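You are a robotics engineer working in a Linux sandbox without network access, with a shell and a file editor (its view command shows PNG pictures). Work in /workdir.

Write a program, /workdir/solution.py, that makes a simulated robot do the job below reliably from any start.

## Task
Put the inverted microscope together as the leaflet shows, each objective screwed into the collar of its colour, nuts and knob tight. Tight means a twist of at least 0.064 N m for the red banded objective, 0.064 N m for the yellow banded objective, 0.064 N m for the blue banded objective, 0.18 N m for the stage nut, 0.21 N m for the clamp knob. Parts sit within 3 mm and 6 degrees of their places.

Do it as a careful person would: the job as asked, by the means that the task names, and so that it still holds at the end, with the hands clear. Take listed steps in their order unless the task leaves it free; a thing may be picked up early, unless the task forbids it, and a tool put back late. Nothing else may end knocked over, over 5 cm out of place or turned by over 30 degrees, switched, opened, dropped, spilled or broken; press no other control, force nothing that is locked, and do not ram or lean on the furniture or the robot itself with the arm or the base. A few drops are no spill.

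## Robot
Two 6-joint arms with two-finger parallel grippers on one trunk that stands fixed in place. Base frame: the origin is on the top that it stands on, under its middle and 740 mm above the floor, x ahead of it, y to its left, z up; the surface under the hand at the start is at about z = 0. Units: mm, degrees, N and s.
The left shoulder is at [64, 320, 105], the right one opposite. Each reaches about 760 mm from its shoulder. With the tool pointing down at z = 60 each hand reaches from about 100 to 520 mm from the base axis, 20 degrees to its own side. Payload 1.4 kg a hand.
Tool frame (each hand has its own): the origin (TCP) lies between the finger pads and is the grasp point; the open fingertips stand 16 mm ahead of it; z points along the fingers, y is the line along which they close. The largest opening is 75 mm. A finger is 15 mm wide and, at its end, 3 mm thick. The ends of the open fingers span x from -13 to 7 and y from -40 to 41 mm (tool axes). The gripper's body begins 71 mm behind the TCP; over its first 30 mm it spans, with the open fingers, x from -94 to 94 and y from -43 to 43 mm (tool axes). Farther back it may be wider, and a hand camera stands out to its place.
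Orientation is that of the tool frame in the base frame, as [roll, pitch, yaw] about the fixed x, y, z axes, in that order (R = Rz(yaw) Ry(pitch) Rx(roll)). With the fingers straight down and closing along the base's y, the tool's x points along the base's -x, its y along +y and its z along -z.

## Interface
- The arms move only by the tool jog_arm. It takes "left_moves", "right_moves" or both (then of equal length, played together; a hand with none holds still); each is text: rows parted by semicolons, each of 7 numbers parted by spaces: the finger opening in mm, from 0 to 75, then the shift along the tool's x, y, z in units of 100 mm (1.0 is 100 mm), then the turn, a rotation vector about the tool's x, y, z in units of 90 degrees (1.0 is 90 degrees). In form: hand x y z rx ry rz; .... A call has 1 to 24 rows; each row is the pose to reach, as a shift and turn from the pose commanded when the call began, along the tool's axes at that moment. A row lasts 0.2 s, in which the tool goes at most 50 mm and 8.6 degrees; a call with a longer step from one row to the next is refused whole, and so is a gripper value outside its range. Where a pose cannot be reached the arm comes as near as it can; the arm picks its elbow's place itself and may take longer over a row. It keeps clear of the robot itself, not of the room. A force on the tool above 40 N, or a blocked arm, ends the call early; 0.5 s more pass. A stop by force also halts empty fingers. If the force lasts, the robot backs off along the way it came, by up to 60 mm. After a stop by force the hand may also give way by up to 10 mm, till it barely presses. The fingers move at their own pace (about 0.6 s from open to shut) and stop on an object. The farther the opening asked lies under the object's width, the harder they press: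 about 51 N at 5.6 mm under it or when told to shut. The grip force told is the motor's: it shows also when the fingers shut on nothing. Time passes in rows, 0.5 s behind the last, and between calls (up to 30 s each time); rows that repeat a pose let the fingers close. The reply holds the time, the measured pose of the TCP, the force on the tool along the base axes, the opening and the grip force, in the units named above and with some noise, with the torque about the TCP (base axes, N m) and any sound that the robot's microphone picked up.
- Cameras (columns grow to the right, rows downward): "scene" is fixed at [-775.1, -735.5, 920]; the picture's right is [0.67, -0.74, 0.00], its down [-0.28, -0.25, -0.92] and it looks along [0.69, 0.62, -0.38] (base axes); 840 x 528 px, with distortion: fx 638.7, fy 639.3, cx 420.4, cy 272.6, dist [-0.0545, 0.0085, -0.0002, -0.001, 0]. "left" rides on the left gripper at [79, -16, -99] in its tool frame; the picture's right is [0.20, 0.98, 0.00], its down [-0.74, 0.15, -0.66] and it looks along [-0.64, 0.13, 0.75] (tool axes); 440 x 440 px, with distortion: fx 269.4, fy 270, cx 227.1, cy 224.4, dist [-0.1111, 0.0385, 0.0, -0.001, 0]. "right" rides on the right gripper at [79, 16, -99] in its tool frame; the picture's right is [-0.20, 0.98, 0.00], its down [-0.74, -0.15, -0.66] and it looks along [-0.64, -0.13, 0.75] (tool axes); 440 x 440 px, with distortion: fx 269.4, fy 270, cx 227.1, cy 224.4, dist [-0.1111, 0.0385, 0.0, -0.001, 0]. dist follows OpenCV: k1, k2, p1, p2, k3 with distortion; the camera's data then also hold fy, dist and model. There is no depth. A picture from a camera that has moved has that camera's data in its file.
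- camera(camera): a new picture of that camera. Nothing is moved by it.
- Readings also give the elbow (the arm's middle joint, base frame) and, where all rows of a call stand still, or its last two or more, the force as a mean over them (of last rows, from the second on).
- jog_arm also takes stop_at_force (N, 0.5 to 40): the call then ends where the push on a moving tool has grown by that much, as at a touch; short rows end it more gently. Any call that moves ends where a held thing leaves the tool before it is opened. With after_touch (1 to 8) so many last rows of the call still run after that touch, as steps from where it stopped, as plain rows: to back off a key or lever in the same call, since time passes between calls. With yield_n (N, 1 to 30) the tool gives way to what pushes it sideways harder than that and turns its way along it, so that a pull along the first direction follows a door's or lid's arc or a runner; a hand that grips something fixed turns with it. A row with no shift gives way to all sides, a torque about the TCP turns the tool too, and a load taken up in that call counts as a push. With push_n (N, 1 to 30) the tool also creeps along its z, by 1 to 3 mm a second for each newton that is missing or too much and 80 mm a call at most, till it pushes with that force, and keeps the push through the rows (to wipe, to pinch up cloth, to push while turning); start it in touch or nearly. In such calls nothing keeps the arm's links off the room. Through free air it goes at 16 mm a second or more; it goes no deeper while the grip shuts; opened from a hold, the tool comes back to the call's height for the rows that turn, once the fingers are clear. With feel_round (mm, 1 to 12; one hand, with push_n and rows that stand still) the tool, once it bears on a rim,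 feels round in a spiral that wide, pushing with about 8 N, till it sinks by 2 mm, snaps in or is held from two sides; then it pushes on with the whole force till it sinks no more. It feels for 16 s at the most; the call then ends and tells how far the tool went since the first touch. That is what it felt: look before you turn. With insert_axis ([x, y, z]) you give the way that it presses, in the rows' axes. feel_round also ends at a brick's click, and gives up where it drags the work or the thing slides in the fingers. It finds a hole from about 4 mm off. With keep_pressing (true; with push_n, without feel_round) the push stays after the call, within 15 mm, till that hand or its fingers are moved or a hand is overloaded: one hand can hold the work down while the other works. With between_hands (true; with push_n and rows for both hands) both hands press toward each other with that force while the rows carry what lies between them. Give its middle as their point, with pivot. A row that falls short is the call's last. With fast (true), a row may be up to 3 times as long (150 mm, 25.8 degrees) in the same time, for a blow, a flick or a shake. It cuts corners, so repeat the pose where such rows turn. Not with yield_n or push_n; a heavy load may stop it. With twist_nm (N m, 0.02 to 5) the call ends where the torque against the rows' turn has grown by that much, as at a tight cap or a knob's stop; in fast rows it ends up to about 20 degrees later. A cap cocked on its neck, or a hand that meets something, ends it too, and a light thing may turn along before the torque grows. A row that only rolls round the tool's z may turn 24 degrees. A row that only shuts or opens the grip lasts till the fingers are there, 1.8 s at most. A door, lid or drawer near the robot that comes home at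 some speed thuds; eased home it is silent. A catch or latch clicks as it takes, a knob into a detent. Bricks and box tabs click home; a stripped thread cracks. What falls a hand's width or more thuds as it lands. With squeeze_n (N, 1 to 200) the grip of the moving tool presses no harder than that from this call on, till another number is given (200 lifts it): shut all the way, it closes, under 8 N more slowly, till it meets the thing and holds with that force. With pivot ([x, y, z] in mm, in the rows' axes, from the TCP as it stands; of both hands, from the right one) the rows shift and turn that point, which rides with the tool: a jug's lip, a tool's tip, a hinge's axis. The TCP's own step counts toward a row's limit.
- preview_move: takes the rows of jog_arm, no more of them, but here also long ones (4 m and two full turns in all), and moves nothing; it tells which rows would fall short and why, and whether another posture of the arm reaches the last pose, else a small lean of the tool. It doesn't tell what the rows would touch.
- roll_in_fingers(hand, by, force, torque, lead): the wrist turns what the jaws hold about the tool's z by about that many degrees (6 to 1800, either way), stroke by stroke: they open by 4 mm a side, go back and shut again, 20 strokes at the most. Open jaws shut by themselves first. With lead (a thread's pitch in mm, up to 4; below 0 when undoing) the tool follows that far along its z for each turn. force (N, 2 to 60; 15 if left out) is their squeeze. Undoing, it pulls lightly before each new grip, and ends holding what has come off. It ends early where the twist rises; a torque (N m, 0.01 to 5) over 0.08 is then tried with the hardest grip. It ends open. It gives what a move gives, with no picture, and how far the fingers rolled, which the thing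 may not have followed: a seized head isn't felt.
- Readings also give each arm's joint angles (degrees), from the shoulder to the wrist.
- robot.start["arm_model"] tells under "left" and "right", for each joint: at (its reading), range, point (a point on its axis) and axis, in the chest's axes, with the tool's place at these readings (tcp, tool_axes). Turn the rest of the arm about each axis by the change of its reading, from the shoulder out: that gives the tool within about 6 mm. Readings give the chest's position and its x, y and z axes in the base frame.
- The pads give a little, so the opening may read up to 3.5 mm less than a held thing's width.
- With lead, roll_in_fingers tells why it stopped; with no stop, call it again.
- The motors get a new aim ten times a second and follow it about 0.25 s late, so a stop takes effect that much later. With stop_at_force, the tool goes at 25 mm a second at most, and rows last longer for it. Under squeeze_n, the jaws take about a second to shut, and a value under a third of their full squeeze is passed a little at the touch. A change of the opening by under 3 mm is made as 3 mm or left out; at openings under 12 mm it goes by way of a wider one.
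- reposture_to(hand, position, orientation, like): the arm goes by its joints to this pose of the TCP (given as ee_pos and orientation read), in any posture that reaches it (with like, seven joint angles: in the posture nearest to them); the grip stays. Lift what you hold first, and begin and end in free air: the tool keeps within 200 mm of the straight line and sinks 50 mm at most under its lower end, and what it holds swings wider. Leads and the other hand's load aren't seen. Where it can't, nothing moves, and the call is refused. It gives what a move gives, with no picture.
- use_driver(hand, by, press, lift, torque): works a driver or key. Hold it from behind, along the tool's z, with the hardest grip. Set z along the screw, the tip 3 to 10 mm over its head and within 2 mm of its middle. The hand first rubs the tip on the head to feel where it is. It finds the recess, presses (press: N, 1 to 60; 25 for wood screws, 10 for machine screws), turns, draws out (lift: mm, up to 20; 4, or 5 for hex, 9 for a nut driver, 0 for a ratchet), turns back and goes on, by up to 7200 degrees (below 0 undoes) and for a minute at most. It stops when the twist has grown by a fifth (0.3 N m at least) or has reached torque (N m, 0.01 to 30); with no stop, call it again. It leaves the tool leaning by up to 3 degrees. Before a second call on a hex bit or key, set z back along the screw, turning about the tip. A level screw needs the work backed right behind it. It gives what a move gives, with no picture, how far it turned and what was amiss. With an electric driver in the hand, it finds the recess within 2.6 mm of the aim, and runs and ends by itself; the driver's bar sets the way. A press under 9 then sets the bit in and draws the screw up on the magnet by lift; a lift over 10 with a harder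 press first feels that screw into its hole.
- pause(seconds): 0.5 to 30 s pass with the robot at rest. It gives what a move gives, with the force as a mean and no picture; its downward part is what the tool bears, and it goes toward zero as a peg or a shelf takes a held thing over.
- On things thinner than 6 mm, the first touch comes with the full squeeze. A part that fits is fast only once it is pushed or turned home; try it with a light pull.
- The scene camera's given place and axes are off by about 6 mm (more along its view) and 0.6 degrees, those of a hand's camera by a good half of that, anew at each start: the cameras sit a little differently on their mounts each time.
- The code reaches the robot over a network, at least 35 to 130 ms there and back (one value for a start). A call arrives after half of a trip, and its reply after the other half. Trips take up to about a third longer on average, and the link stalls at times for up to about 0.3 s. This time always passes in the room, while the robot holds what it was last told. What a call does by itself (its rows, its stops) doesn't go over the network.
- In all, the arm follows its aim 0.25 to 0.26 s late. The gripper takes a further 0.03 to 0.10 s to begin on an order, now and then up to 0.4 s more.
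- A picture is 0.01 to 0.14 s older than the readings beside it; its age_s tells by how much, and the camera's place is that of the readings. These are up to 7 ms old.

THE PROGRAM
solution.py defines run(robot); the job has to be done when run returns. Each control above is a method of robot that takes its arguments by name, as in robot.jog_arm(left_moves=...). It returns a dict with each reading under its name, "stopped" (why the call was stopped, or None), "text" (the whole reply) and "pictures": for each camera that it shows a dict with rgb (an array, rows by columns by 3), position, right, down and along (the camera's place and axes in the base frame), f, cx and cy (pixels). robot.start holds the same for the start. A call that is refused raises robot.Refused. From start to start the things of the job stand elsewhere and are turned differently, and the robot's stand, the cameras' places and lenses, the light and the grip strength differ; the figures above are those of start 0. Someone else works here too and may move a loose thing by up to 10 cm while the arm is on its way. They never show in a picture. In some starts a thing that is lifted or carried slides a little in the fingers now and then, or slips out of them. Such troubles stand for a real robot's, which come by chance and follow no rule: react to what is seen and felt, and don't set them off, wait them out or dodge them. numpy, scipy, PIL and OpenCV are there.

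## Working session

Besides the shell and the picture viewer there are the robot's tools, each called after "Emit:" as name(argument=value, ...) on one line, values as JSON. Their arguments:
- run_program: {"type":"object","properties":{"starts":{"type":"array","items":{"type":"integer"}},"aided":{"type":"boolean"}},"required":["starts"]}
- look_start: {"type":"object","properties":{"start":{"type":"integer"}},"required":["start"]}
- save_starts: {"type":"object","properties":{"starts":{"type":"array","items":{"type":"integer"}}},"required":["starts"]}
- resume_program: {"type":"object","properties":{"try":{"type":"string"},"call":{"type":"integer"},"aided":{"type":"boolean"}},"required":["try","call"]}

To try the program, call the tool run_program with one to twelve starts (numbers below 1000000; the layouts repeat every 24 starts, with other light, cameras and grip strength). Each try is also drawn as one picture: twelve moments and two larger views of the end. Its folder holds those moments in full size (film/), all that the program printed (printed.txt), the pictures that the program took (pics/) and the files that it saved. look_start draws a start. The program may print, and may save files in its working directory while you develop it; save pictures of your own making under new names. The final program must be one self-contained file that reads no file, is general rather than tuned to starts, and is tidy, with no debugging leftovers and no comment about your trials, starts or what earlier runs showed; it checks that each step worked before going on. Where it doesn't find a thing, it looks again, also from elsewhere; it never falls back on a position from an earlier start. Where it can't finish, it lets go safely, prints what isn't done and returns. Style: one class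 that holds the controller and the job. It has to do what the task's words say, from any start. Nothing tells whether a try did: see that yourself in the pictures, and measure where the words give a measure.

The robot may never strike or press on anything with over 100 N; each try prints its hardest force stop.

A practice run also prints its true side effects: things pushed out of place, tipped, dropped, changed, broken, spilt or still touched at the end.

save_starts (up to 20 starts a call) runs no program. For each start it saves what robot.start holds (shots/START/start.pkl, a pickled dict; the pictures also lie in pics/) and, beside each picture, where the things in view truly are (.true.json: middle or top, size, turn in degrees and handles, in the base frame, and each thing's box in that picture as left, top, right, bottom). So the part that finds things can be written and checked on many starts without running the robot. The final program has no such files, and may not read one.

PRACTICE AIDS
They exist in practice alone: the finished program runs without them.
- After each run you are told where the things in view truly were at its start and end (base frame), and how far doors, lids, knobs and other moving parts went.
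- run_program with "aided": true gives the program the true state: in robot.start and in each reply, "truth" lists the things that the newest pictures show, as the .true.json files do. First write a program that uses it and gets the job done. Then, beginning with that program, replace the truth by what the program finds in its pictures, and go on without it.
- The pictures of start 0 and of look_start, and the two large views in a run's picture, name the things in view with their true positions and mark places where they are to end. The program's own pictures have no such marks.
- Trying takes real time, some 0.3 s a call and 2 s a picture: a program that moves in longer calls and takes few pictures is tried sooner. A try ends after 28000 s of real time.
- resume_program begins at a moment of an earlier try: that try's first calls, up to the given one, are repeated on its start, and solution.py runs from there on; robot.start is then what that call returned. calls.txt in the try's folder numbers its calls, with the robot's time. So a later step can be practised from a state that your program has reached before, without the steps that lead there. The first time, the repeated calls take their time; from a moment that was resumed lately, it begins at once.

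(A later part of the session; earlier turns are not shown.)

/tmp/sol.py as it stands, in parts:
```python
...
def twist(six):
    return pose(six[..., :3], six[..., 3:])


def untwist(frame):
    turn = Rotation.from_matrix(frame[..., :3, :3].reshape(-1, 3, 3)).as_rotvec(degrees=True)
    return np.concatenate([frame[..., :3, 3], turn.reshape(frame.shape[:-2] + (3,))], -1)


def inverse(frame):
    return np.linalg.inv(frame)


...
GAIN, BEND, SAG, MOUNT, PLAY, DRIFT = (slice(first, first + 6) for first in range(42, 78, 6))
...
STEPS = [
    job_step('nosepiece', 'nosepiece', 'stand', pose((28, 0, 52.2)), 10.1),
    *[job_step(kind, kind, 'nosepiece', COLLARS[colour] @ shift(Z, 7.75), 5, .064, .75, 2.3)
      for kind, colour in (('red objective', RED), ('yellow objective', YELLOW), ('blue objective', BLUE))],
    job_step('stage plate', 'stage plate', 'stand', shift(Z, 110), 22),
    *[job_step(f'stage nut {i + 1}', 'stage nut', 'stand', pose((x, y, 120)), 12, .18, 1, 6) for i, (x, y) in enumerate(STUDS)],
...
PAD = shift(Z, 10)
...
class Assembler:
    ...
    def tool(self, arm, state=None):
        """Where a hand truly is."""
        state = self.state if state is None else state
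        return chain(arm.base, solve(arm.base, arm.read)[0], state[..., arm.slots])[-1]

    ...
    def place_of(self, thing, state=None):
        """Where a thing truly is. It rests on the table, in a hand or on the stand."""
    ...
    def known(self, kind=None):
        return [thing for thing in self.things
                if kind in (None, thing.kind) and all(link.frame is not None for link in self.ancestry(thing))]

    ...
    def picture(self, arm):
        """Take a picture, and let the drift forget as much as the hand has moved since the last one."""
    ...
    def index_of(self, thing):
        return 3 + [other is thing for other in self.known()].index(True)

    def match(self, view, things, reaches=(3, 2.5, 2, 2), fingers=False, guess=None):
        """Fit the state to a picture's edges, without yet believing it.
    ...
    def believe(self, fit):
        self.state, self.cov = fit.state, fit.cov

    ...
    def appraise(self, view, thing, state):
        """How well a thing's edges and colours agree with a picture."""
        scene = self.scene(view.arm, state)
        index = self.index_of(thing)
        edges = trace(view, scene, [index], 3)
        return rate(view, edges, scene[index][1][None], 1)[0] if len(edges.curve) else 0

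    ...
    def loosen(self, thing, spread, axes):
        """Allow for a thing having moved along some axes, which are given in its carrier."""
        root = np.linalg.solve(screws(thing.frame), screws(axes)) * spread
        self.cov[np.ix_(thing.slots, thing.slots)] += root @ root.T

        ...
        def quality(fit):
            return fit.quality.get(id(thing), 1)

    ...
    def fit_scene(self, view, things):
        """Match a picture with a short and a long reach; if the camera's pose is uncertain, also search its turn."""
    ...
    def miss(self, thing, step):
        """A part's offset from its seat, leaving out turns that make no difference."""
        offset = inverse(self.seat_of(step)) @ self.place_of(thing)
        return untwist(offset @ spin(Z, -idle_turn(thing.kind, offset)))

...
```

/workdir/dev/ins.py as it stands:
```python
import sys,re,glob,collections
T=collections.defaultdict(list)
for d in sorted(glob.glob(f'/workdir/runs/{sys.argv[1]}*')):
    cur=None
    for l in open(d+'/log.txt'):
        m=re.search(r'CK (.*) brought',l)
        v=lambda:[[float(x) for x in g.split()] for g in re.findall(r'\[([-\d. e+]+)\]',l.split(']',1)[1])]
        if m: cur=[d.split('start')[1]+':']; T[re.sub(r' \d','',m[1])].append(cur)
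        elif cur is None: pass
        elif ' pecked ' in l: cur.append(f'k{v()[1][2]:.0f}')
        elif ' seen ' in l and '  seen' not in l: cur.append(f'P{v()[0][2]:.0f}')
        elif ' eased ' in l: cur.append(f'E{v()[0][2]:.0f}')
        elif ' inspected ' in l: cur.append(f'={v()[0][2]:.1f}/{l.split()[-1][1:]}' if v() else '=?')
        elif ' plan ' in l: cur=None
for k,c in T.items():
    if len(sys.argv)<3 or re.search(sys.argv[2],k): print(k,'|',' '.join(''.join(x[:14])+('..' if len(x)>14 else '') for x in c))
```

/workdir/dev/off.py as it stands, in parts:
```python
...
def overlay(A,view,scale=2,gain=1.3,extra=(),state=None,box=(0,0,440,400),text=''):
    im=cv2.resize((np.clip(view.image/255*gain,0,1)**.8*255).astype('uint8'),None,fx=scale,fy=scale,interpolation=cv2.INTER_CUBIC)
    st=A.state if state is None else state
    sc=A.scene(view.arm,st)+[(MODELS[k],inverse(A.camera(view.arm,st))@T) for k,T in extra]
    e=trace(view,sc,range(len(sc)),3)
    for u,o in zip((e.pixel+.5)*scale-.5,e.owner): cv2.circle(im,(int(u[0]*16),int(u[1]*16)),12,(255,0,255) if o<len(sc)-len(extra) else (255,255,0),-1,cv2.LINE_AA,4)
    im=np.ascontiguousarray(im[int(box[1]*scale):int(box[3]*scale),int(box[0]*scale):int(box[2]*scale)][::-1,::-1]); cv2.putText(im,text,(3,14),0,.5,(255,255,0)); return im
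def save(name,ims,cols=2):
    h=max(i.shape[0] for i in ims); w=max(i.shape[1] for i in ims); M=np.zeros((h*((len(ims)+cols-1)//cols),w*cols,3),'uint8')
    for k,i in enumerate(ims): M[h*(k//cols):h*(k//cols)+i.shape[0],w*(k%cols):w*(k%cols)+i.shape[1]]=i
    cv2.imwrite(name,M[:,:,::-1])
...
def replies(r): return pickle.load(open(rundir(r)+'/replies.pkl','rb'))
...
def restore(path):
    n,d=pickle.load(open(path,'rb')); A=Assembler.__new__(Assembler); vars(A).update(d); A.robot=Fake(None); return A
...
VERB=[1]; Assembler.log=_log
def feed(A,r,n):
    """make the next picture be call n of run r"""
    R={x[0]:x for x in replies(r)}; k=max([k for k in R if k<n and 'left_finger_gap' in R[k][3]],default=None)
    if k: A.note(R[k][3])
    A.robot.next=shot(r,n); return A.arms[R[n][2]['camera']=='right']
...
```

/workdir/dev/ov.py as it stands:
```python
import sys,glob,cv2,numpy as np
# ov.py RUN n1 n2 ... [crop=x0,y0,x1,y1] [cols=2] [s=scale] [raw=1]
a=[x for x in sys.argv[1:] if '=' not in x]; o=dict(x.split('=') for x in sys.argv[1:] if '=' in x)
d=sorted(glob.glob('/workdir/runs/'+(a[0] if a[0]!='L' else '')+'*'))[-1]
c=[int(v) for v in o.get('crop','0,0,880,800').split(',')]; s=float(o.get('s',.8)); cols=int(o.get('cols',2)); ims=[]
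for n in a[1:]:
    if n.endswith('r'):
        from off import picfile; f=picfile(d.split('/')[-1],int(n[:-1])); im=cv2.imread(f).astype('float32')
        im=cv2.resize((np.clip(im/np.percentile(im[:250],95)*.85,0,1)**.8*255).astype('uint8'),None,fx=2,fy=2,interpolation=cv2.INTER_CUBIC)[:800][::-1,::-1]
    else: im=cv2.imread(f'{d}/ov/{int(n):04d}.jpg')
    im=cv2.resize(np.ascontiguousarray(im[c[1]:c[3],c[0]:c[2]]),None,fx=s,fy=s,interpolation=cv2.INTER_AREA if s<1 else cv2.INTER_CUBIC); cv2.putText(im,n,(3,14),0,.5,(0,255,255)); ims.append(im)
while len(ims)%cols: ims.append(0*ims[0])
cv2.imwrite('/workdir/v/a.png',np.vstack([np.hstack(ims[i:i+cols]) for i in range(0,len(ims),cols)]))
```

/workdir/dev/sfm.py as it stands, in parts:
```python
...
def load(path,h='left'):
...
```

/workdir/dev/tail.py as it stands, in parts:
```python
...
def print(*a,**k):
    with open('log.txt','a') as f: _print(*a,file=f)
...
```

```bash
cd /workdir && awk '$1>="[555" && $1<"[602" && length($1)==4' runs/032_start4/log.txt | grep -vE "^END|travel|TEXT" | cut -c1-150 | sed -E 's/ +/ /g' | head -60; grep -E "TROUBLE|Not done|Trace|Error" runs/032_start4/log.txt | tail -5 | cut -c1-150; python3 dev/ov.py 032_start4 576 578 580 584 586 588 crop=200,150,680,560 s=.6 cols=3
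```

```text
[557 1156s] look right 39/45 s4 pillar82
[557 1156s] inspected [-0.06 -0.11 1.11 -0.08 0.69 -0.57] 0.82
[557 1156s] CK lamp pillar done
[557 1156s] plan lamp arm left cost 29.43 pitch 50 width 35.7 [-45. 44. 77. 11. 13. -15.]
[563 1172s] look left 159/169 s1 arm82
[565 1176s] look left 120/149 s3 arm68
[568 1181s] gripped 35.0 35.7 [ 0.97 0.34 0.2 -0.13 0.38 0.38] 52.6
[570 1183s] slip lamp arm [-0.74 0.04 -0.81 -0.01 0.11 -0.01] 1.16
[570 1183s] look left 108/146 s1 arm73
[570 1183s] in hand [ 1.03 0.2 -1.26 -1.35 0.81 -0.32] 35.0 [ 1.4 -1.3 -3. ]
[573 1191s] look left 229/327 s25 plate89 ring81 pillar57 arm71
[573 1191s] CK lamp arm brought
[575 1194s] look left 265/382 s16 plate68 ring75 pillar56 arm69
[575 1194s] lined [-2.77 -0.74 27.76 0.12 0.64 0.66]
[576 1196s] above [-1.7 -1.13 25.69 -0.12 0.06 0.21] [ 0.1 -0.4 1. ]
[577 1198s] pecked [ 0. 0. -0.] [ 0.97 -0.67 17.57 -0.03 0.14 -0.1 ] [0.4 0.2 2.9]
[578 1200s] pressed [ 0.67 1.24 15.71 0.52 -0.62 0.08] [-4.8 0.3 7.3] [ 2.19 1.51 1.34 -0.34 0.5 0.34]
[579 1202s] pressed [ 0.2 2.33 14.77 1.39 -0.38 0.12] [-7.2 3.3 11.3] [ 6.26 1.78 2.32 -0.54 1.91 0.65]
[580 1202s] far lamp arm 0.42 0.83 [-0.08 -2. -0.39 -5.65 0.01 0.26]
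[580 1202s] look left 261/356 s18 plate69 ring67 pillar54 arm76
[580 1202s] seen [-0.26 0.72 14.85 -4.33 -0.46 0.05]
[581 1207s] pressed [-0.77 3.23 13.58 0.67 0.2 0.59] [-7. 3.9 11.5] [11.02 1.44 0.78 0.09 2.61 0.83]
[582 1207s] slip lamp arm [-0.99 0.04 -2.07 0.03 -0.03 -0.06] 1.48
[582 1207s] look left 162/321 s22 plate62 ring72 pillar51 arm44
[582 1207s] seen [-0.74 2.57 15.24 1.46 0.19 0.54]
[583 1210s] pressed [-0.95 3.07 14.25 1.18 -0.87 0.75] [-12.2 2. 16. ] [15.37 1.01 0.07 0.04 3.9 1.87]
[584 1210s] far lamp arm 0.42 0.58 [-0.07 -9.84 1.67 -2.5 -0.14 -0.08]
[584 1210s] look left 167/288 s21 plate62 ring77 pillar53 arm55
[584 1210s] seen [-1.14 -6.46 15.25 -0.8 -1.25 0.39]
[585 1214s] pressed [ 0.24 -1.67 11.41 0.11 -0.7 0.46] [-18.1 3.5 20.4] [15.97 0.69 1.3 0.06 4.09 2.75]
[586 1214s] slip lamp arm [-6.24 -0.29 1.4 -0.06 0.44 0.01] 1.18
[586 1214s] far lamp arm 0.39 0.42 [ -0.54 -12.43 2.61 0.62 0.08 -0.06]
[586 1214s] look left 131/281 s51 plate60 ring77 pillar43 arm35
[586 1214s] seen [ 0.25 2.69 17.2 1.71 -0.85 0.76]
[587 1218s] pressed [ 0.89 3.94 17.56 1.66 -0.83 1.54] [-14.9 2.9 19.2] [22.14 1.82 0.33 0.8 5.89 4.26]
[588 1218s] far lamp arm 0.22 0.18 [-0.76 8.01 -5.71 0.15 0.14 0.01]
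[588 1218s] look left 77/152 s11 plate58 pillar44 arm22
[588 1218s] seen [ 0.64 4.14 16.68 1.64 -0.98 1.64]
[589 1223s] pressed [ 0.08 4.18 15.44 1.35 -1.07 1.56] [-14.9 1.8 24.5] [27.06 2.26 -1.68 1.47 7.37 5.95]
[590 1223s] far lamp arm 0.21 0.18 [ 0.5 10.13 -27.77 3.43 -0.25 -0.07]
[590 1223s] look left 74/157 s36 plate55 pillar40 arm19
[590 1223s] seen [ 0.76 4.88 15.53 1.49 -1.17 1.38]
[591 1228s] pressed [ 0.89 4.14 16.05 1.26 -0.85 0.93] [-12.4 3.7 25.5] [32.97 3.72 -3.18 1.73 8.71 7.11]
[592 1228s] slip lamp arm [ 0.14 -0.02 -1.02 0.04 0.61 -0.02] 1.14
[592 1228s] far lamp arm 0.25 0.29 [ 0.03 19.87 -28.7 -4.93 0.18 0.04]
[592 1228s] look left 74/161 s16 plate51 pillar41 arm24
[592 1228s] seen [ 0.76 4.27 15.99 1.24 -0.88 0.93]
[595 1235s] far lamp arm 0.29 0.34 [-0.25 7.14 -0.21 2.3 0.87 0.41]
[595 1235s] look left 122/241 s16 plate19 ring25 pillar62 arm32
[595 1235s] lined [-0.29 0.53 21.54 -0.01 0.45 1.15]
[596 1240s] above [-0.59 -0.11 22.59 0.05 0.35 0.97] [ 1.8 -0.3 -6.5]
[597 1241s] pecked [0. 0. 0.] [-1.28 0.77 22.18 0.43 -0.89 0.65] [-2.9 -2.1 0.5]
[600 1244s] slip lamp arm [ 1.21 -0.1 2. -0.02 0.15 -0.02] 1.44
[600 1244s] far lamp arm 0.34 0.43 [ 0.42 0.79 -3.97 -8.3 0.19 -0.02]
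[600 1244s] look left 124/188 s27 plate65 ring73 pillar64 arm32
[600 1244s] lined [-1.15 -2.05 21.6 -1.57 0.01 0.21]
[601 1248s] above [-1.01 -3.54 22.67 -1.12 0.38 -0.22] [ 3.6 -2.5 -10.9]
[759 1617s] CK TROUBLE the lamp arm cannot be found
[769 1643s] CK TROUBLE no grip takes the lamp arm to its seat
[771 1651s] CK TROUBLE no grip takes the lamp arm to its seat
[773 1657s] CK TROUBLE no grip takes the lamp arm to its seat
Not done: lamp arm, clamp knob, condenser, light filter, lamp housing, eyepiece 1, eyepiece 2, eyecup 1, eyecup 2.[ WARN:0@0.006] global loadsave.cpp:275 findDecoder imread_('/workdir/runs/032_start4/ov/0576.jpg'): can't open/read file: check file path/integrity
Traceback (most recent call last):
  File "/workdir/dev/ov.py", line 11, in <module>
    im=cv2.resize(np.ascontiguousarray(im[c[1]:c[3],c[0]:c[2]]),None,fx=s,fy=s,interpolation=cv2.INTER_AREA if s<1 else cv2.INTER_CUBIC); cv2.putText(im,n,(3,14),0,.5,(0,255,255)); ims.append(im)
                                       ~~^^^^^^^^^^^^^^^^^^^^^
TypeError: 'NoneType' object is not subscriptable
```

```bash
cd /workdir && python3 dev/ov.py 032_start4 575 580 582 584 588r 588 crop=200,250,680,660 s=.65 cols=3
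```

```text
(no output)
```

View /workdir/v/a.png

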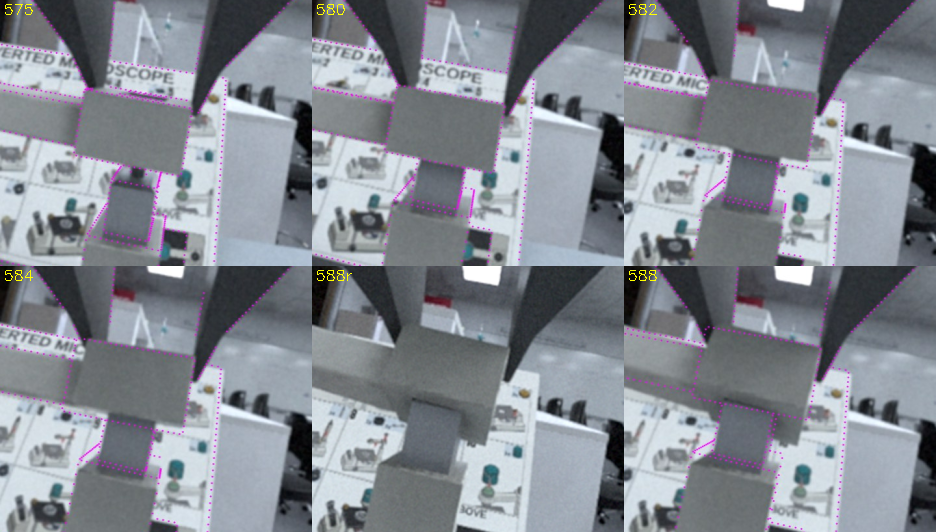

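```bash
cd /workdir && grep -E "plan lamp (arm|pillar)" runs/032_start*/log.txt | sed -E 's/runs.032_start//; s/.log.txt:\[[0-9]+ [0-9]+s\] plan//; s/ +/ /g' | cut -c1-90; sed -i "s/elif ' seen ' in l and '  seen' not in l: cur.append(f'P{v()\[0\]\[2\]:.0f}')/elif ' seen ' in l and '  seen' not in l: cur.append(f'P{v()[0][2]:.0f}')/" dev/ins.py; python3 dev/ins.py 032 | cut -c1-420; awk '$1>="[385" && $1<"[425" && length($1)==4' runs/032_start13/log.txt | grep -vE "^END|travel|TEXT" | cut -c1-150 | sed -E 's/ +/ /g' | head -50
```

```text
10 lamp pillar left cost 27.74 pitch 40 width 26 [-61. 17. 90. 52. 34. -53.]
10 lamp arm left cost 24.42 pitch 45 width 35.7 [-41. 52. 60. 25. 9. -9.]
11 lamp pillar right cost 51.55 pitch 45 width 32 [ 10. 1. 110. 48. 41. -60.]
11 lamp arm left cost 32.6 pitch 40 width 22.6 [-38. 53. 56. 42. -27. 41.]
11 lamp arm left cost 34.29 pitch 40 width 22.6 [-38. 53. 56. 42. -27. 41.]
11 lamp arm left cost 31.49 pitch 40 width 22.6 [-38. 53. 56. 42. -27. 41.]
11 lamp arm left cost 32.4 pitch 40 width 22.6 [-38. 53. 56. 42. -27. 41.]
11 lamp arm left cost 30.17 pitch 40 width 22.6 [-38. 53. 56. 42. -27. 41.]
11 lamp arm left cost 32.56 pitch 40 width 22.6 [-38. 53. 56. 42. -27. 41.]
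12 lamp pillar left cost 32.36 pitch 45 width 32 [-45. 15. 96. 25. -21. 26.]
12 lamp arm left cost 29.77 pitch 45 width 35.7 [-56. 45. 68. 33. 35. -41.]
14 lamp pillar left cost 44.49 pitch 50 width 32 [-55. 23. 90. 17. -11. 6.]
14 lamp arm left cost 27.33 pitch 45 width 35.7 [-56. 50. 62. 30. 28. -34.]
4 lamp pillar right cost 51.63 pitch 45 width 32 [ 8. -4. 111. 54. 41. -62.]
4 lamp arm left cost 29.43 pitch 50 width 35.7 [-45. 44. 77. 11. 13. -15.]
5 lamp pillar left cost 28.3 pitch 50 width 26 [-61. 34. 68. 37. 30. -23.]
5 lamp pillar right cost 53.95 pitch 50 width 32 [ 6. 3. 109. 49. 47. -66.]
5 lamp arm left cost 28.98 pitch 50 width 35.7 [-54. 49. 66. 30. 39. -35.]
6 lamp pillar right cost 57.64 pitch 45 width 32 [ 5. -3. 109. 64. 44. -76.]
6 lamp arm left cost 27.99 pitch 50 width 35.7 [-54. 29. 101. 0. 14. -11.]
9 lamp pillar left cost 32.72 pitch 50 width 32 [-53. 35. 72. 33. -24. 21.]
9 lamp pillar left cost 32.13 pitch 50 width 32 [-53. 32. 75. 32. -24. 21.]
9 lamp pillar left cost 25.07 pitch 40 width 26 [ 85. -21. 128. 43. -18. 25.]
9 lamp arm left cost 30.95 pitch 40 width 22.6 [-38. 50. 62. 38. -21. 27.]
9 lamp arm left cost 25.89 pitch 50 width 35.7 [-54. 7. 133. -4. 10. -9.]
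nosepiece | 10:k5P0=-0.7/.67 11:k4P-0=-0.4/.68 12:k7P-1=-0.5/.76 13:k6P-1=-0.7/.68 14:k6P-1=-0.5/.66 3:k7P-1=-0.8/.7 4:k6P-1=-0.5/.69 5:k7P-1=-0.5/.73 6:k6P0=-0.5/.73 9:k6P-1=-0.8/.68
red objective | 10:k3P3=2.6/.62=1.4/.57 11:k2P3=3.2/.62=0.9/.61 12:k3P3=2.9/.64=1.4/.59 13:k3k3k3P4=2.9/.65=1.2/.6 14:k2P3=2.6/.61=2.2/.61 3:k2P2=2.9/.68=3.2/.59=0.7/.67 4:k2P3=2.4/.72=1.6/.61 5:k4k3k3P3=3.4/.66=1.0/.66 6:k3P3=2.5/.66=3.3/.58=2.0/.62 9:k3P3=2.7/.66=2.9/.59
yellow objective | 10:k2P2=2.9/.62=0.4/.59 11:k3P3=3.0/.69=0.1/.6 12:k3P3=3.0/.7=0.3/.66 13:k2P3=2.8/.65=0.8/.63 14:k2P2=3.0/.63=0.3/.52 3:k2P3=2.6/.61=0.2/.49 4:k2P2=3.0/.7=0.3/.58 5:k3k3P3=2.7/.68=0.6/.67 6:k3P3=3.1/.7=0.5/.46 9:k2P3=3.1/.7=1.2/.59
blue objective | 10:k2P3=3.3/.76=1.3/.71 11:k2P2=3.1/.71=1.4/.68 12:k3k3P3=3.4/.79=0.7/.72 13:k3P3=3.4/.8=0.9/.73 14:k1P2=3.2/.76=1.1/.67 3:k2P3=3.4/.73=1.1/.69 4:k3P3=2.9/.71=2.0/.73 5:k3P3=3.4/.74=1.1/.63 6:k3k3P3=3.4/.76=1.2/.58 9:k3k3P3=3.4/.73=2.0/.62
stage plate | 10:k17P-1=-0.1/.58 11:k16P-1=-0.9/.63 12:k17P-1=-0.7/.67 13:k19P0=-0.6/.66 14:k20k18P-1=-0.4/.69 3:k17P-1=-0.7/.62 4:k18P-0=-1.0/.7 5:k19P-1=-0.8/.61 6:k18P-1=-0.8/.54 9:k19P-1=-0.7/.67
stage nut | 10:k10P5=6.0/.64=-0.2/.59 10:k7P6=6.1/.65=0.1/.69 11:k8P5=5.8/.74=-0.3/.61 11:k8P6=5.9/.66=0.1/.69 12:k7P6=6.0/.71=0.1/.66 12:k8P6=6.0/.7=0.2/.65 13:k9P5=6.3/.58=0.1/.66 13:k11k12k11k11k12k10P11P9P7=-3.5/.29=6.7/.32=11.3/.31 14:k9P4=6.0/.62=-0.0/.46 14:k8P5=5.8/.68=-0.2/.57 3:k9P5=6.1/.62=-0.1/.64 3:k9P6=5.9/.71=0.1/.75 4:k7P5=5.8/.73=-0.2/.58 4:k9P5=5.9/.66=0.2/.64 5:k7P6=5.8/.67=-0.1/.6 5:k8P7=6.1/.62=0
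dish ring | 10:k3P1=0.7/.69 11:k3P1=0.7/.68 12:k5P1=0.5/.74 14:k3P0=0.5/.71 3:=0.1/.72 3:=0.1/.7 4:k2P1=0.6/.73 5:k3P0=0.5/.75 6:k4P1=0.5/.74 9:k2P1=0.4/.73
culture dish | 10:k2P-1=-0.2/.64 11:k1P-2=0.2/.69 12:k1P1=0.1/.64 14:k1P-0=0.1/.7 4:k1P-0=0.4/.68 5:k1P-1=0.3/.7 6:k1P-2=0.2/.65 9:k1P-0=0.2/.67
lamp pillar | 10:k48P47k47P47k47P47k47P47k48P47k50k47P47.. 11:k46P25=0.7/.75 12:k49k47P35=-0.2/.81 14:k46P40=-0.9/.66 4:k47P48k47P40=1.1/.82 5:k47P46k47P38=0.4/.78 6:k48P23=0.2/.82 9:=0.0/.68 9:k47P46P36=-1.2/.72
lamp arm | 10:k21k18P-0=-0.3/.6 12:k18P-1=-0.8/.76 14:k19P19k20P18P-0=1.1/.47 4:k18P15P15P15P17P17P16P16k22k22k21k22k27.. 5:k18P-0=-0.7/.55 6:k18P-1=-0.8/.6 9:=-0.0/.69 9:k18P-1=-0.7/.65
clamp knob | 10:k13k11k9P6=4.7/.85=-0.6/.71 12:k9P5=5.0/.84=-0.7/.63 14:k9P6=5.8/.79=-0.3/.64 5:k10P5=5.4/.83=-0.8/.71 6:k12k9P5=4.6/.75=-1.1/.61 9:k9P5=5.0/.65=-1.1/.55
condenser | 10:k32P2P2P2P2P2=0.6/.7 12:k30P3P2P1=0.5/.73 14:k32P2P2P1=0.3/.76 5:k32P2P2P2P2P2=0.4/.71 6:k32P2P2P2=0.4/.74 9:k33P3P2P2=2.0/.71
light filter | 10:k3P1=0.9/.58 12:k3P-6=0.3/.56 14:k2P1=0.5/.64 5:k3P0=0.4/.66 6:k2P2=1.5/.45 9:k3P1=1.1/.41=1.4/.71
lamp housing | 10:k7P1=0.5/.65 12:k8P0=0.3/.72 14:k8P1=0.5/.69 5:k8P0=0.5/.7 6:k7P0=0.3/.68 9:k8P1=0.3/.65
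eyepiece | 10:k18P2P0=0.3/.68 10:k18P1=0.2/.66 12:k20P1=0.6/.65 12:k19P1=0.4/.68 14:k16P1=0.0/.64 14:k18P1=-0.1/.69 5:k17P1=0.4/.71 6:k17P1=0.4/.68 6:k17P1=0.2/.69 9:k19P1=0.3/.7 9:k18P0=0.2/.65
eyecup | 10:k9k9k8P-0=-0.6/.84 10:k8P0=-0.7/.87 12:k8P8P-0=-0.5/.84 12:k7P-0=-0.6/.89 14:k8P-0=-0.5/.86 14:k5P-0=-0.6/.87 6:k8P7P0=-0.6/.9 6:k8P2P1=-0.7/.88 9:k8P1=-0.6/.87 9:k6P-0=-0.7/.87
[385 853s] above [ 1.08 -0.44 13.15 -0.29 -0.12 -0. ] [0.6 1.5 1.2]
[386 855s] pecked [-0.86 -0.3 -0. ] [ 0.45 -1.7 10.77 -0.13 0.13 -0. ] [1.2 0.4 5.4]
[389 857s] look right 571/737 s2 stand75 nosepiece61 yellow51 blue78 plate70 nut44 knob73 eyepiece61
[389 857s] lined [-0.94 0.41 21.12 0.16 0.43 -0. ]
[390 860s] above [ 2.17 0.15 13.29 -0.06 -0.25 0. ] [-1.2 -2.5 -1. ]
[391 862s] pecked [ 0.79 -0.6 0. ] [-0.57 0.87 11.33 0.16 0.2 -0. ] [-0.1 -1.3 1.3]
[394 864s] look right 574/739 s2 stand75 nosepiece65 yellow52 blue81 plate67 nut44 knob66 eyepiece56
[394 864s] lined [-2.68 1. 20.82 0.13 0.53 0. ]
[395 867s] above [-1.21 0.13 14.62 0.01 0.06 -0. ] [-0.5 -3. -1.1]
[396 869s] pecked [0.07 1.6 0. ] [-3.43 0.86 11.58 0.29 0.59 -0. ] [1.3 1.5 2.5]
[399 872s] look right 566/745 s2 stand75 nosepiece62 yellow51 blue81 plate67 nut41 knob69 eyepiece58
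[399 872s] lined [-0.96 0.03 16.77 -0.1 -0.22 0. ]
[400 875s] above [ 3.15 -2.21 12.93 -0.24 -0.76 -0. ] [1.6 4.5 1.2]
[401 876s] pecked [-1.23 -1.87 -0. ] [ 2.78 -1.42 9.64 0.09 0.09 -0. ] [1.3 1.9 3.1]
[402 878s] pressed [ 2.58 -1.28 8.47 0.2 0.25 -0. ] [-3.1 -7.2 6.1] [ 3.15 0.62 4.68 -0.08 0.44 0.02]
[403 880s] pressed [ 1.9 -1.65 7.15 0.25 0.22 0. ] [ -6.7 -14.3 7. ] [ 5.35 0.27 6.88 -0.12 0.75 0.11]
[404 881s] pressed [0.96 0.01 6.15 0.3 0.18 0. ] [ -5.1 -11.8 9. ] [ 7.85 0.82 7.16 -0.28 1.07 0.19]
[405 881s] slip stage nut [-0.2 -0.09 -2.81 0.16 0.42 -0.04] 1.62
[405 881s] look right 585/745 s31 stand74 nosepiece61 yellow53 blue81 plate69 nut49 knob64 eyepiece58
[405 881s] seen [ 0.49 -0.54 10.52 -2.05 -3.89 -0. ]
[406 886s] pressed [-0.09 0.31 8.4 0.39 0.73 -0. ] [ -6. -13.8 12.5] [12.51 0.8 5.75 -0.37 1.9 -0.02]
[407 886s] slip stage nut [-1.14 0.13 2.1 0.06 15.44 -0.68] 1.27
[407 886s] look right 603/772 s12 stand75 nosepiece59 yellow62 blue81 plate67 nut40 knob62 eyepiece56
[407 886s] seen [ 2.06 -2.26 9.27 -4.82 -7.2 0. ]
[408 893s] pressed [-0.67 0.02 6.95 0.4 0.99 -0. ] [ -6.3 -14.3 10.5] [17.33 0.51 1.74 -0.17 2.99 -0.15]
[409 893s] slip stage nut [-1.72 0.04 -5.08 -0.65 -8.55 0.2 ] 1.32
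[409 893s] far stage nut 0.23 0.41 [ -0.26 -0.38 -23.02 -18.97 0.29 0.36]
[409 893s] look right 545/698 s5 stand77 nosepiece54 yellow68 blue77 plate64 nut15 knob57 eyepiece51
[409 893s] seen [-1.32 -0.42 7.18 0.31 1.03 -0. ]
[413 899s] far stage nut 0.1 0.19 [ 0.1 0.15 -6.09 0.01 0.01 0. ]
[413 899s] look right 0/0 s0 nut11
[414 899s] slip stage nut [ 0.64 -4.52 -4.92 -7.75 0.54 0.24] 1.3
[414 899s] far stage nut 0.29 0.45 [-4.52 -6.98 -3.96 1.54 -2.07 -0.03]
[414 899s] look right 20/42 s0 nut29
[414 899s] inspected [-6.62 -8.81 -3.45 -3.45 -0.98 0. ] 0.29
[417 906s] look right 367/455 s2 stand69 nosepiece46 plate76 nut39 nut18 pillar74 arm79
[418 906s] slip stage nut [-0. -0. -2.35 0. -0. 0.26] 1.14
[418 906s] far stage nut 0.34 0.19 [-0. -0.02 11.5 0.01 -0.01 -0. ]
[418 906s] look right 0/0 s0 nut22
[419 906s] slip stage nut [-14.4 -0.92 4.76 4.29 3.91 -2.57] 1.98
[419 906s] far stage nut 0.36 0.25 [-14.33 -0.11 8.53 -5.07 4.35 0.01]
[419 906s] look right 15/41 s1 nut32
[419 906s] inspected [-14.13 -0.76 6.66 1.24 0.35 -0. ] 0.32
[421 912s] look right 439/548 s6 stand77 nosepiece43 yellow57 plate78 nut44 nut29 pillar63 arm81 housing71 eyepiece82
[422 912s] slip stage nut [-0. 0. 5.82 -0. 0. -0.19] 1.15
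[422 912s] far stage nut 0.38 0.36 [-0.02 -0.2 3.71 0.05 0.02 -0.01]
[422 912s] look right 11/27 s1 nut29
[423 912s] look right 12/27 s1 nut31
[423 912s] inspected [-0.01 -0.61 11.33 -0. -0.01 -0. ] 0.31
[423 912s] CK TROUBLE the stage nut 2 does not sit well
```

```bash
cd /workdir && awk '$1>="[330" && $1<"[386" && length($1)==4' runs/032_start13/log.txt | grep -vE "^END|travel|TEXT" | cut -c1-150 | sed -E 's/ +/ /g' | head -50;  python3 dev/ov.py 032_start13 389r 389 405r 423r crop=250,300,620,640 s=.9 cols=4
```

```text
[330 742s] tighten 135.51 [-0.01 0.04 0.47]
[330 742s] CK stage nut 1 tight
[334 746s] look left 47/58 s3 nut66
[334 746s] inspected [ 0.08 0.22 0.12 0. -0.07 -0. ] 0.66
[334 746s] CK stage nut 1 done
[334 746s] plan stage nut left cost 21.64 pitch 21 width 26 [-37. 34. 83. 42. 3. -6.]
[337 752s] look left 140/154 s2 nut3 dish74 pillar66 arm80
[337 752s] forget stage nut
[337 752s] CK TROUBLE the stage nut is not where it was
[342 760s] look left 456/529 s4 stand77 nosepiece51 blue80 plate74 arm85 eyepiece67
[344 766s] look left 138/158 s2 dish69 pillar65 arm81 filter67
[346 770s] look left 25/40 s2 filter51
[349 778s] look left 98/113 s3 stand88 condenser74 housing74 eyepiece61
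[349 778s] FOUND stage nut 0.73 [448.54 167.82 0. ]
[349 778s] plan stage nut right cost 65.35 pitch 50 width 26 [ 43. 55. 59. 28. 34. -35.]
[354 792s] look right 351/419 s4 stand77 nosepiece44 plate76 dish66 pillar74 arm74
[356 797s] look right 432/552 s2 stand73 nosepiece43 yellow53 blue65 plate75 nut77 arm63
[358 801s] look right 379/449 s1 stand84 nosepiece46 yellow47 plate76 nut49 nut67 arm78 housing76 eyepiece71
[360 805s] look right 401/479 s2 stand76 nosepiece47 plate76 nut55 housing70 eyepiece74
[364 813s] look right 377/477 s7 stand72 nosepiece54 yellow71 plate65 nut69 condenser66 housing59 eyepiece12 eyecup58
[366 819s] look right 132/171 s2 stand67 yellow59 nut57 condenser65 eyecup55
[367 822s] gripped 24.4 26 [-0.42 1.1 0.1 -0.32 -0.08 -0.07] 56.6
[369 824s] slip stage nut [ 3.01 0.15 -3.68 -0.06 2.19 0.27] 1.12
[369 824s] look right 354/449 s4 stand69 nosepiece62 yellow66 plate61 nut41 condenser80 eyepiece0
[369 824s] forget eyepiece
[369 824s] in hand [ 0.83 0.2 -0.24 0.26 2.05 -0.32] 24.4 [-3.5 -3.5 -0.5]
[372 833s] look right 556/725 s9 stand74 nosepiece59 yellow49 blue76 plate68 nut47 knob71 eyepiece59
[372 833s] CK stage nut 2 brought
[374 836s] look right 571/738 s3 stand76 nosepiece62 yellow53 blue82 plate65 nut47 knob65 eyepiece59
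[374 836s] lined [ 1.43 -0.62 19.06 -0.19 -0.68 -0. ]
[375 839s] above [ 0.96 -0.42 14.57 -0.1 -0.15 -0. ] [1.4 2.9 0.3]
[376 841s] pecked [0. 0. 0.] [ 0.07 -0.55 11.49 0.07 0.09 0. ] [0.8 1.4 3.3]
[379 843s] look right 557/731 s4 stand75 nosepiece58 yellow51 blue78 plate69 nut44 knob71 eyepiece61
[379 843s] lined [-1.66 0.03 21.88 0.08 0.72 -0. ]
[380 846s] above [ 0.58 -0.93 14.77 -0.04 0.17 -0. ] [-1.4 -2.6 -1.2]
[381 848s] pecked [0. 0. 0.] [-1.83 1.12 11.66 0.25 0.81 0. ] [-1.1 0.3 2.3]
[384 850s] look right 569/741 s2 stand75 nosepiece62 yellow52 blue81 plate69 nut45 knob75 eyepiece59
[384 850s] lined [-1.86 0.13 20.36 -0.07 0.58 0. ]
[385 853s] above [ 1.08 -0.44 13.15 -0.29 -0.12 -0. ] [0.6 1.5 1.2]
```

View /workdir/v/a.png

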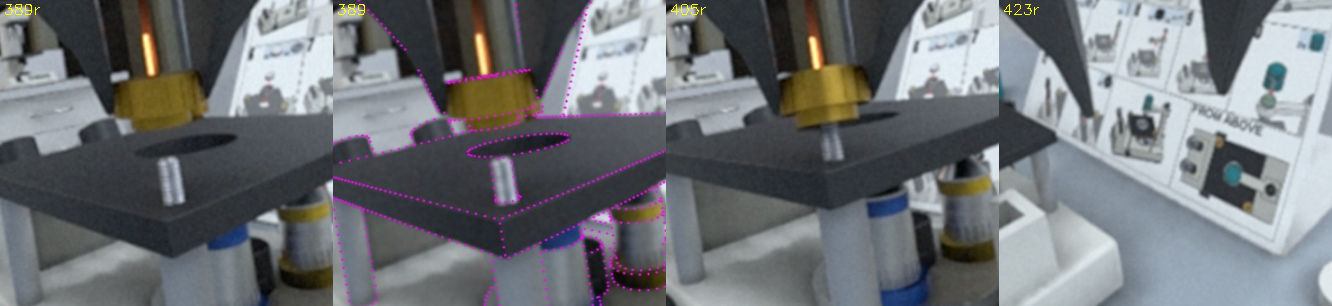

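```bash
cd /workdir && python3 dev/ov.py 032_start13 413 417 421 423 s=.42 cols=4; awk '$1>="[423" && $1<"[436" && length($1)==4' runs/032_start13/log.txt | grep -vE "^END|TEXT" | cut -c1-150 | sed -E 's/ +/ /g' | head
```

```text
[423 912s] look right 12/27 s1 nut31
[423 912s] inspected [-0.01 -0.61 11.33 -0. -0.01 -0. ] 0.31
[423 912s] CK TROUBLE the stage nut 2 does not sit well
[425 918s] travel right [[ 44. 14. 63. 74. 7. -9.] [ 34. 10. 67. 72. 6. -8.] [-28. -10. 91. 79. -1. 3.]] 3 [47. 47.] 20
[427 923s] travel left [[ 95. -15. 94. 78. 2. -0.] [ 31. 24. 76. 60. -11. 30.]] 1 [47. 47.] 20
[429 927s] look left 236/258 s5 condenser80 housing82 eyecup84
[429 927s] FOUND eyepiece 0.77 [461.27 676.61 0.02]
[429 927s] plan stage nut left cost 22.94 pitch 28 width 26 [-25. -25. 120. 59. -2. 4.]
[429 927s] travel left [[ 31. 24. 76. 61. -11. 30.] [-25. -21. 101. 73. -2. 5.]] 1 [47. 47.] 20
[431 932s] look left 376/453 s2 stand87 plate68 nut64 nut11 dish64 pillar78 arm83
```

View /workdir/v/a.png

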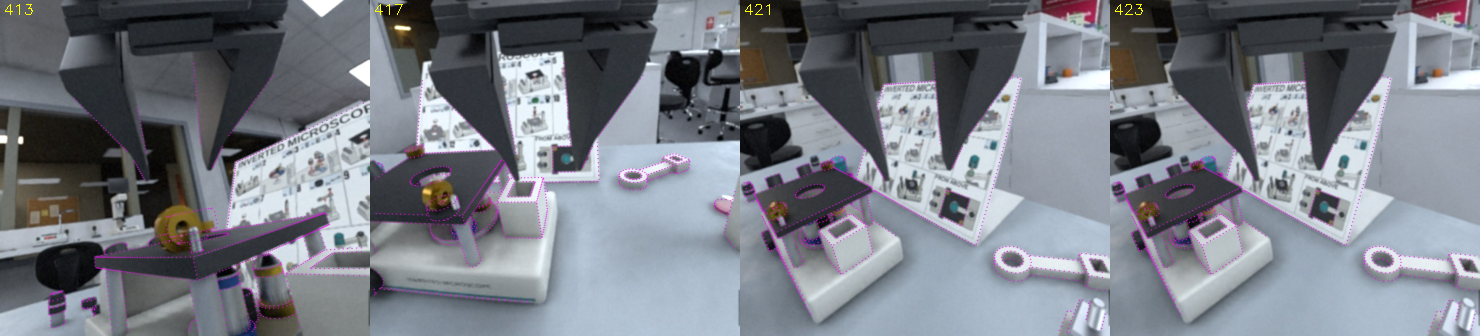

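```bash
cd /workdir && python3 - <<'EOF'
import pickle
for s,N in ((5,47),(5,791),(9,495),(9,855),(14,401)):
    R=pickle.load(open(f'/workdir/runs/032_start{s}/replies.pkl','rb')); print('==',s,N)
    for n,name,kw,o in R:
        if N-2<=n<=N+1 and name!='camera':
            a='right' if 'right_moves' in kw else 'left'
            print(n,name,o['t'],a,len(kw.get(a+'_moves','').split(';')),o[a+'_ee_pos'],o[a+'_finger_gap'],o[a+'_gripper_force'],[x[:200] for x in o['text'].split('\n') if x.strip() and not x.startswith(('left','right','t:','chest'))])
EOF
awk '/CK lamp pillar brought/{f=1} /CK lamp pillar done/{f=0} f' runs/032_start10/log.txt | grep -vE "^END|TEXT|travel|above|look" | cut -c1-110 | sed -E 's/ +/ /g' | head -40
```

```text
== 5 47
45 jog_arm 125.4 left 7 [244.8, 519.4, 95.0] 20.8 55.4 []
47 jog_arm 129.8 left 10 [249.5, 502.9, 156.8] 0.0 42.0 ['stopped in row 6 (left hand): the held thing left the tool; the commanded pose is now the measured one']
48 pause 131.3 left 1 [249.4, 503.2, 156.7] 0.0 42.3 []
== 5 791
790 jog_arm 1635.6 left 17 [343.7, 521.4, 268.8] 28.6 54.8 []
791 jog_arm 1637.8 left 12 [288.1, 468.2, 210.0] 0.0 39.6 ['heard: thud', 'stopped in row 6 (left hand): the held thing left the tool; the commanded pose is now the measured one']
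792 pause 1639.4 left 1 [288.1, 468.2, 210.0] 0.0 39.7 []
== 9 495
493 jog_arm 1071.6 left 3 [346.9, -161.6, 107.3] 48.2 0.0 []
494 jog_arm 1073.2 left 4 [345.3, -160.9, 108.0] 31.7 58.0 []
495 jog_arm 1075.4 left 9 [340.9, -153.1, 176.8] 21.3 58.4 ['stopped in row 6 (left hand): the held thing left the tool; the commanded pose is now the measured one']
496 pause 1077.0 left 1 [340.9, -153.1, 176.7] 21.3 57.5 []
== 9 855
853 jog_arm 1758.6 left 3 [429.1, 669.8, 12.8] 24.4 0.0 []
854 jog_arm 1760.8 left 4 [429.6, 670.7, 13.8] 4.8 29.7 []
855 jog_arm 1763.0 left 7 [430.7, 671.9, 77.7] 0.0 44.7 ['stopped in row 7 (left hand): the held thing left the tool; the commanded pose is now the measured one']
856 pause 1764.5 left 1 [430.5, 672.0, 77.5] 0.0 44.4 []
== 14 401
399 jog_arm 898.7 left 3 [331.1, 531.7, 25.3] 74.2 0.0 []
400 jog_arm 900.3 left 4 [332.0, 532.0, 26.1] 56.2 59.5 []
401 jog_arm 901.9 left 7 [333.7, 532.8, 87.4] 0.0 43.0 ['stopped in row 6 (left hand): the held thing left the tool; the commanded pose is now the measured one']
402 pause 903.5 left 1 [333.7, 533.0, 87.3] 0.0 42.8 []
[463 1016s] CK lamp pillar brought
[465 1018s] lined [ 0.01 -0.71 58.63 -0.26 0. 0.34]
[467 1023s] pecked [0. 0. 0.] [-0.32 0.52 47.81 0.13 -0.09 -0.08] [ 1.1 -2. 2.5]
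[468 1025s] pressed [ 0.61 0.57 46.71 0.73 -0.48 -0.3 ] [-3.5 2.6 11.5] [ 2.93 -0.95 4.52 -0.68 0.84 0.0
[469 1025s] seen [-0.39 1.19 47.02 0.77 -0.53 -0.1 ]
[472 1029s] lined [ 1.17 0.07 56.13 -0.05 -0.45 -0.29]
[474 1033s] pecked [0. 0. 0.] [-0.34 0.74 47.24 0.22 0.14 0.09] [-0.2 0.2 6.5]
[475 1035s] pressed [-1.23 1.58 46.58 0.63 -0.09 0.2 ] [-6.1 -0.2 11.3] [ 3.93 -1.52 3.7 0.23 0.85 0.2
[476 1035s] seen [-0.52 1.52 47.02 0.69 -0.25 0.07]
[479 1039s] lined [ 0.03 2.16 55.64 0.24 0.01 0.32]
[481 1043s] pecked [-1.09 -0.26 -0. ] [-0.32 0.84 47.47 0.19 0.19 0.26] [ 2.4 -0.7 0.7]
[482 1045s] pressed [-1.2 1.41 46.89 0.8 -0.2 0.34] [-4. 0.7 10.3] [ 5.52 -1.72 2.72 0.37 1. 0.4
[483 1045s] seen [-0.61 1.5 46.98 0.95 -0.21 0.24]
[486 1048s] lined [ 1.07 0.81 55.96 0.17 -0.22 0.18]
[488 1053s] pecked [ 1.28 -0.39 0. ] [-0.94 1.24 47.42 -0.1 0.3 0.01] [-0.3 -2. 6.6]
[489 1055s] pressed [-0.45 3.46 46.52 0.6 0.06 -0.08] [-5.3 1.2 13.8] [ 4.38 -1.91 3.33 0.22 0.49 -0.2
[490 1055s] seen [-0.56 3.42 47.27 0.58 -0.02 -0.16]
[493 1059s] lined [ 0.26 1.83 55.08 -0.61 -0.07 -0.47]
[495 1064s] pecked [-0.43 1.14 -0. ] [-0.63 3.42 47.85 1.01 0.04 0.03] [0.1 0.2 0. ]
[496 1066s] pressed [-1.36 4.4 46.88 1.09 -0.2 0.64] [-3. 0.5 9.1] [6.73 0.18 1.28 0.31 2.12 0.62]
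[497 1066s] seen [-0.64 4.04 46.97 1.05 -0.25 0.46]
[500 1070s] lined [-1.34 2.11 55.53 0.43 0.08 0.44]
[502 1074s] pecked [-1.09 -1.4 -0. ] [ 0.46 0.01 50.5 0.55 -0.1 0.12] [-1.4 -0.5 8.8]
[505 1077s] lined [ 0.96 0.79 56.56 0.07 -0.33 0.26]
[507 1082s] pecked [2.34 0.82 0.01] [-0.66 3.07 47.18 0.17 -0.14 0.08] [-0.4 -2.2 5.4]
[508 1083s] pressed [-0.17 4.31 46.36 0.86 -0.3 0.06] [-4.4 1.3 13.4] [ 3.68 -0.77 3.47 -0.25 1.02 0.4
[509 1083s] seen [-0.8 4.8 46.83 0.91 -0.38 0.19]
[512 1088s] lined [-0.57 1.74 54.42 0.24 0.1 -0.2 ]
[514 1092s] pecked [-2.46 0.38 -0. ] [-1.21 0.85 49.85 0.78 -0.18 0.09] [-0.2 -1.3 5.1]
[517 1095s] lined [-0.17 0.27 56.07 0.05 0.01 0.01]
[519 1100s] pecked [ 1.14 -1.57 0. ] [ 0.93 4.05 46.22 0.72 0.4 0.24] [ 1.5 -0.1 1.7]
[520 1102s] pressed [ 0.42 4.11 43.29 0.52 0.25 0.51] [1.3 0.6 3.1] [ 4.33 -0.65 -0.96 0.98 1.27 0.12]
[521 1103s] pressed [ 1.39 3.23 39.49 0.62 -0.27 0.44] [2.3 2.1 5. ] [ 5.86 -1.46 -1.01 1.06 1.9 0.62]
[522 1105s] pressed [ 1.3 2.78 36.75 0.42 -0.35 0.57] [0.8 1.3 6.1] [ 8.12 -2.49 -0.21 1.18 2.32 1.28]
[523 1107s] pressed [ 1.49 2.44 34.01 0.51 -0.13 0.47] [-1.4 2.8 9.7] [10.06 -2.94 0.87 1.41 2.84 1.7
[524 1107s] seen [-0.66 4.47 34.87 0.83 -0.1 0.9 ]
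[528 1113s] inspected [-0.42 -0.06 -1.22 -0.13 0.25 0.82] 0.61
```

```bash
cd /workdir && cat > dev/t17.py <<'EOF'
from off import *
A=restore('/workdir/runs/032_start13/ck/372.pkl'); VERB[0]=0
arm=feed(A,'032_start13',374); th=arm.held; st=[s for s in STEPS if s.name=='stage nut 2'][0]
view=A.picture(arm); A.believe(A.fit_scene(view,[t for t in A.known() if t is not th and t.kind!='leaflet']))
print(A.state[arm.slots[MOUNT]],A.state[A.arms[0].slots[MOUNT]],arm.gap)
ims=[overlay(A,view,4,1.6,box=(170,130,280,230))]
f=A.match(view,[th]); print(f.quality[id(th)],A.miss(th,st))
f=A.match(view,[],fingers=True); print('fingers',f.agreed,f.expected,(f.state-A.state)[arm.slots[MOUNT]])
A.loosen(th,(4,2,4,2,8,1),PAD); res=[]
rng=np.random.default_rng(0)
scene,index=A.scene(arm,A.state),A.index_of(th); about=scene[index][1]@inverse(th.frame)@PAD
for k in range(40):
    d=rng.normal(size=6)*[2,.7,2,1,5,0]; f=A.match(view,[th],(4,3,2,2),guess=about@twist(d)@inverse(about)); res.append((f.quality[id(th)],f))
res.sort(key=lambda r:-r[0])
for q,f in res[:5]:
    B=copy.copy(A); B.state=f.state; print(round(q,2),round(A.appraise(view,th,f.state),2),B.miss(th,st),untwist(inverse(PAD)@inverse(B.tool(arm))@B.place_of(th)@inverse(A.place_of(th))@A.tool(arm)@PAD))
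ims.append(overlay(A,view,4,1.6,box=(170,130,280,230),state=res[0][1].state)); save('/workdir/v/a.png',ims)
EOF
cd dev && python3 t17.py
```

```text
[-1.01 -0.97 -4.56 -0.07  0.1  -0.05] [ 1.63  1.11  3.6   0.01  0.03 -0.16] 24.4
0.5494137353433836 [ 1.1  -0.35 18.89 -0.07 -0.53  0.  ]
fingers 68.3 89.3 [-0.57 -0.02 -0.14 -0.06  0.21 -0.11]
0.71 0.42 [ 5.59 -5.63 19.3  -0.94 -1.   -0.  ] [ 3.66  2.26 -5.17 -0.52  0.84  0.27]
0.68 0.4 [ 4.59 -4.86 19.24 -1.12 -1.01  0.  ] [ 2.92  2.06 -4.14 -0.72  0.93  0.3 ]
0.66 0.41 [ 3.55 -3.91 19.21 -0.86 -1.25  0.  ] [ 2.07  1.81 -3.04 -0.36  1.02  0.15]
0.66 0.41 [ 6.28 -6.17 19.24 -0.67 -0.93  0.  ] [ 4.27  2.43 -5.85 -0.27  0.65  0.2 ]
0.66 0.44 [ 7.71 -6.46 19.25 -1.27 -0.94 -0.  ] [ 5.1   1.87 -6.88 -0.87  0.95  0.38]
```

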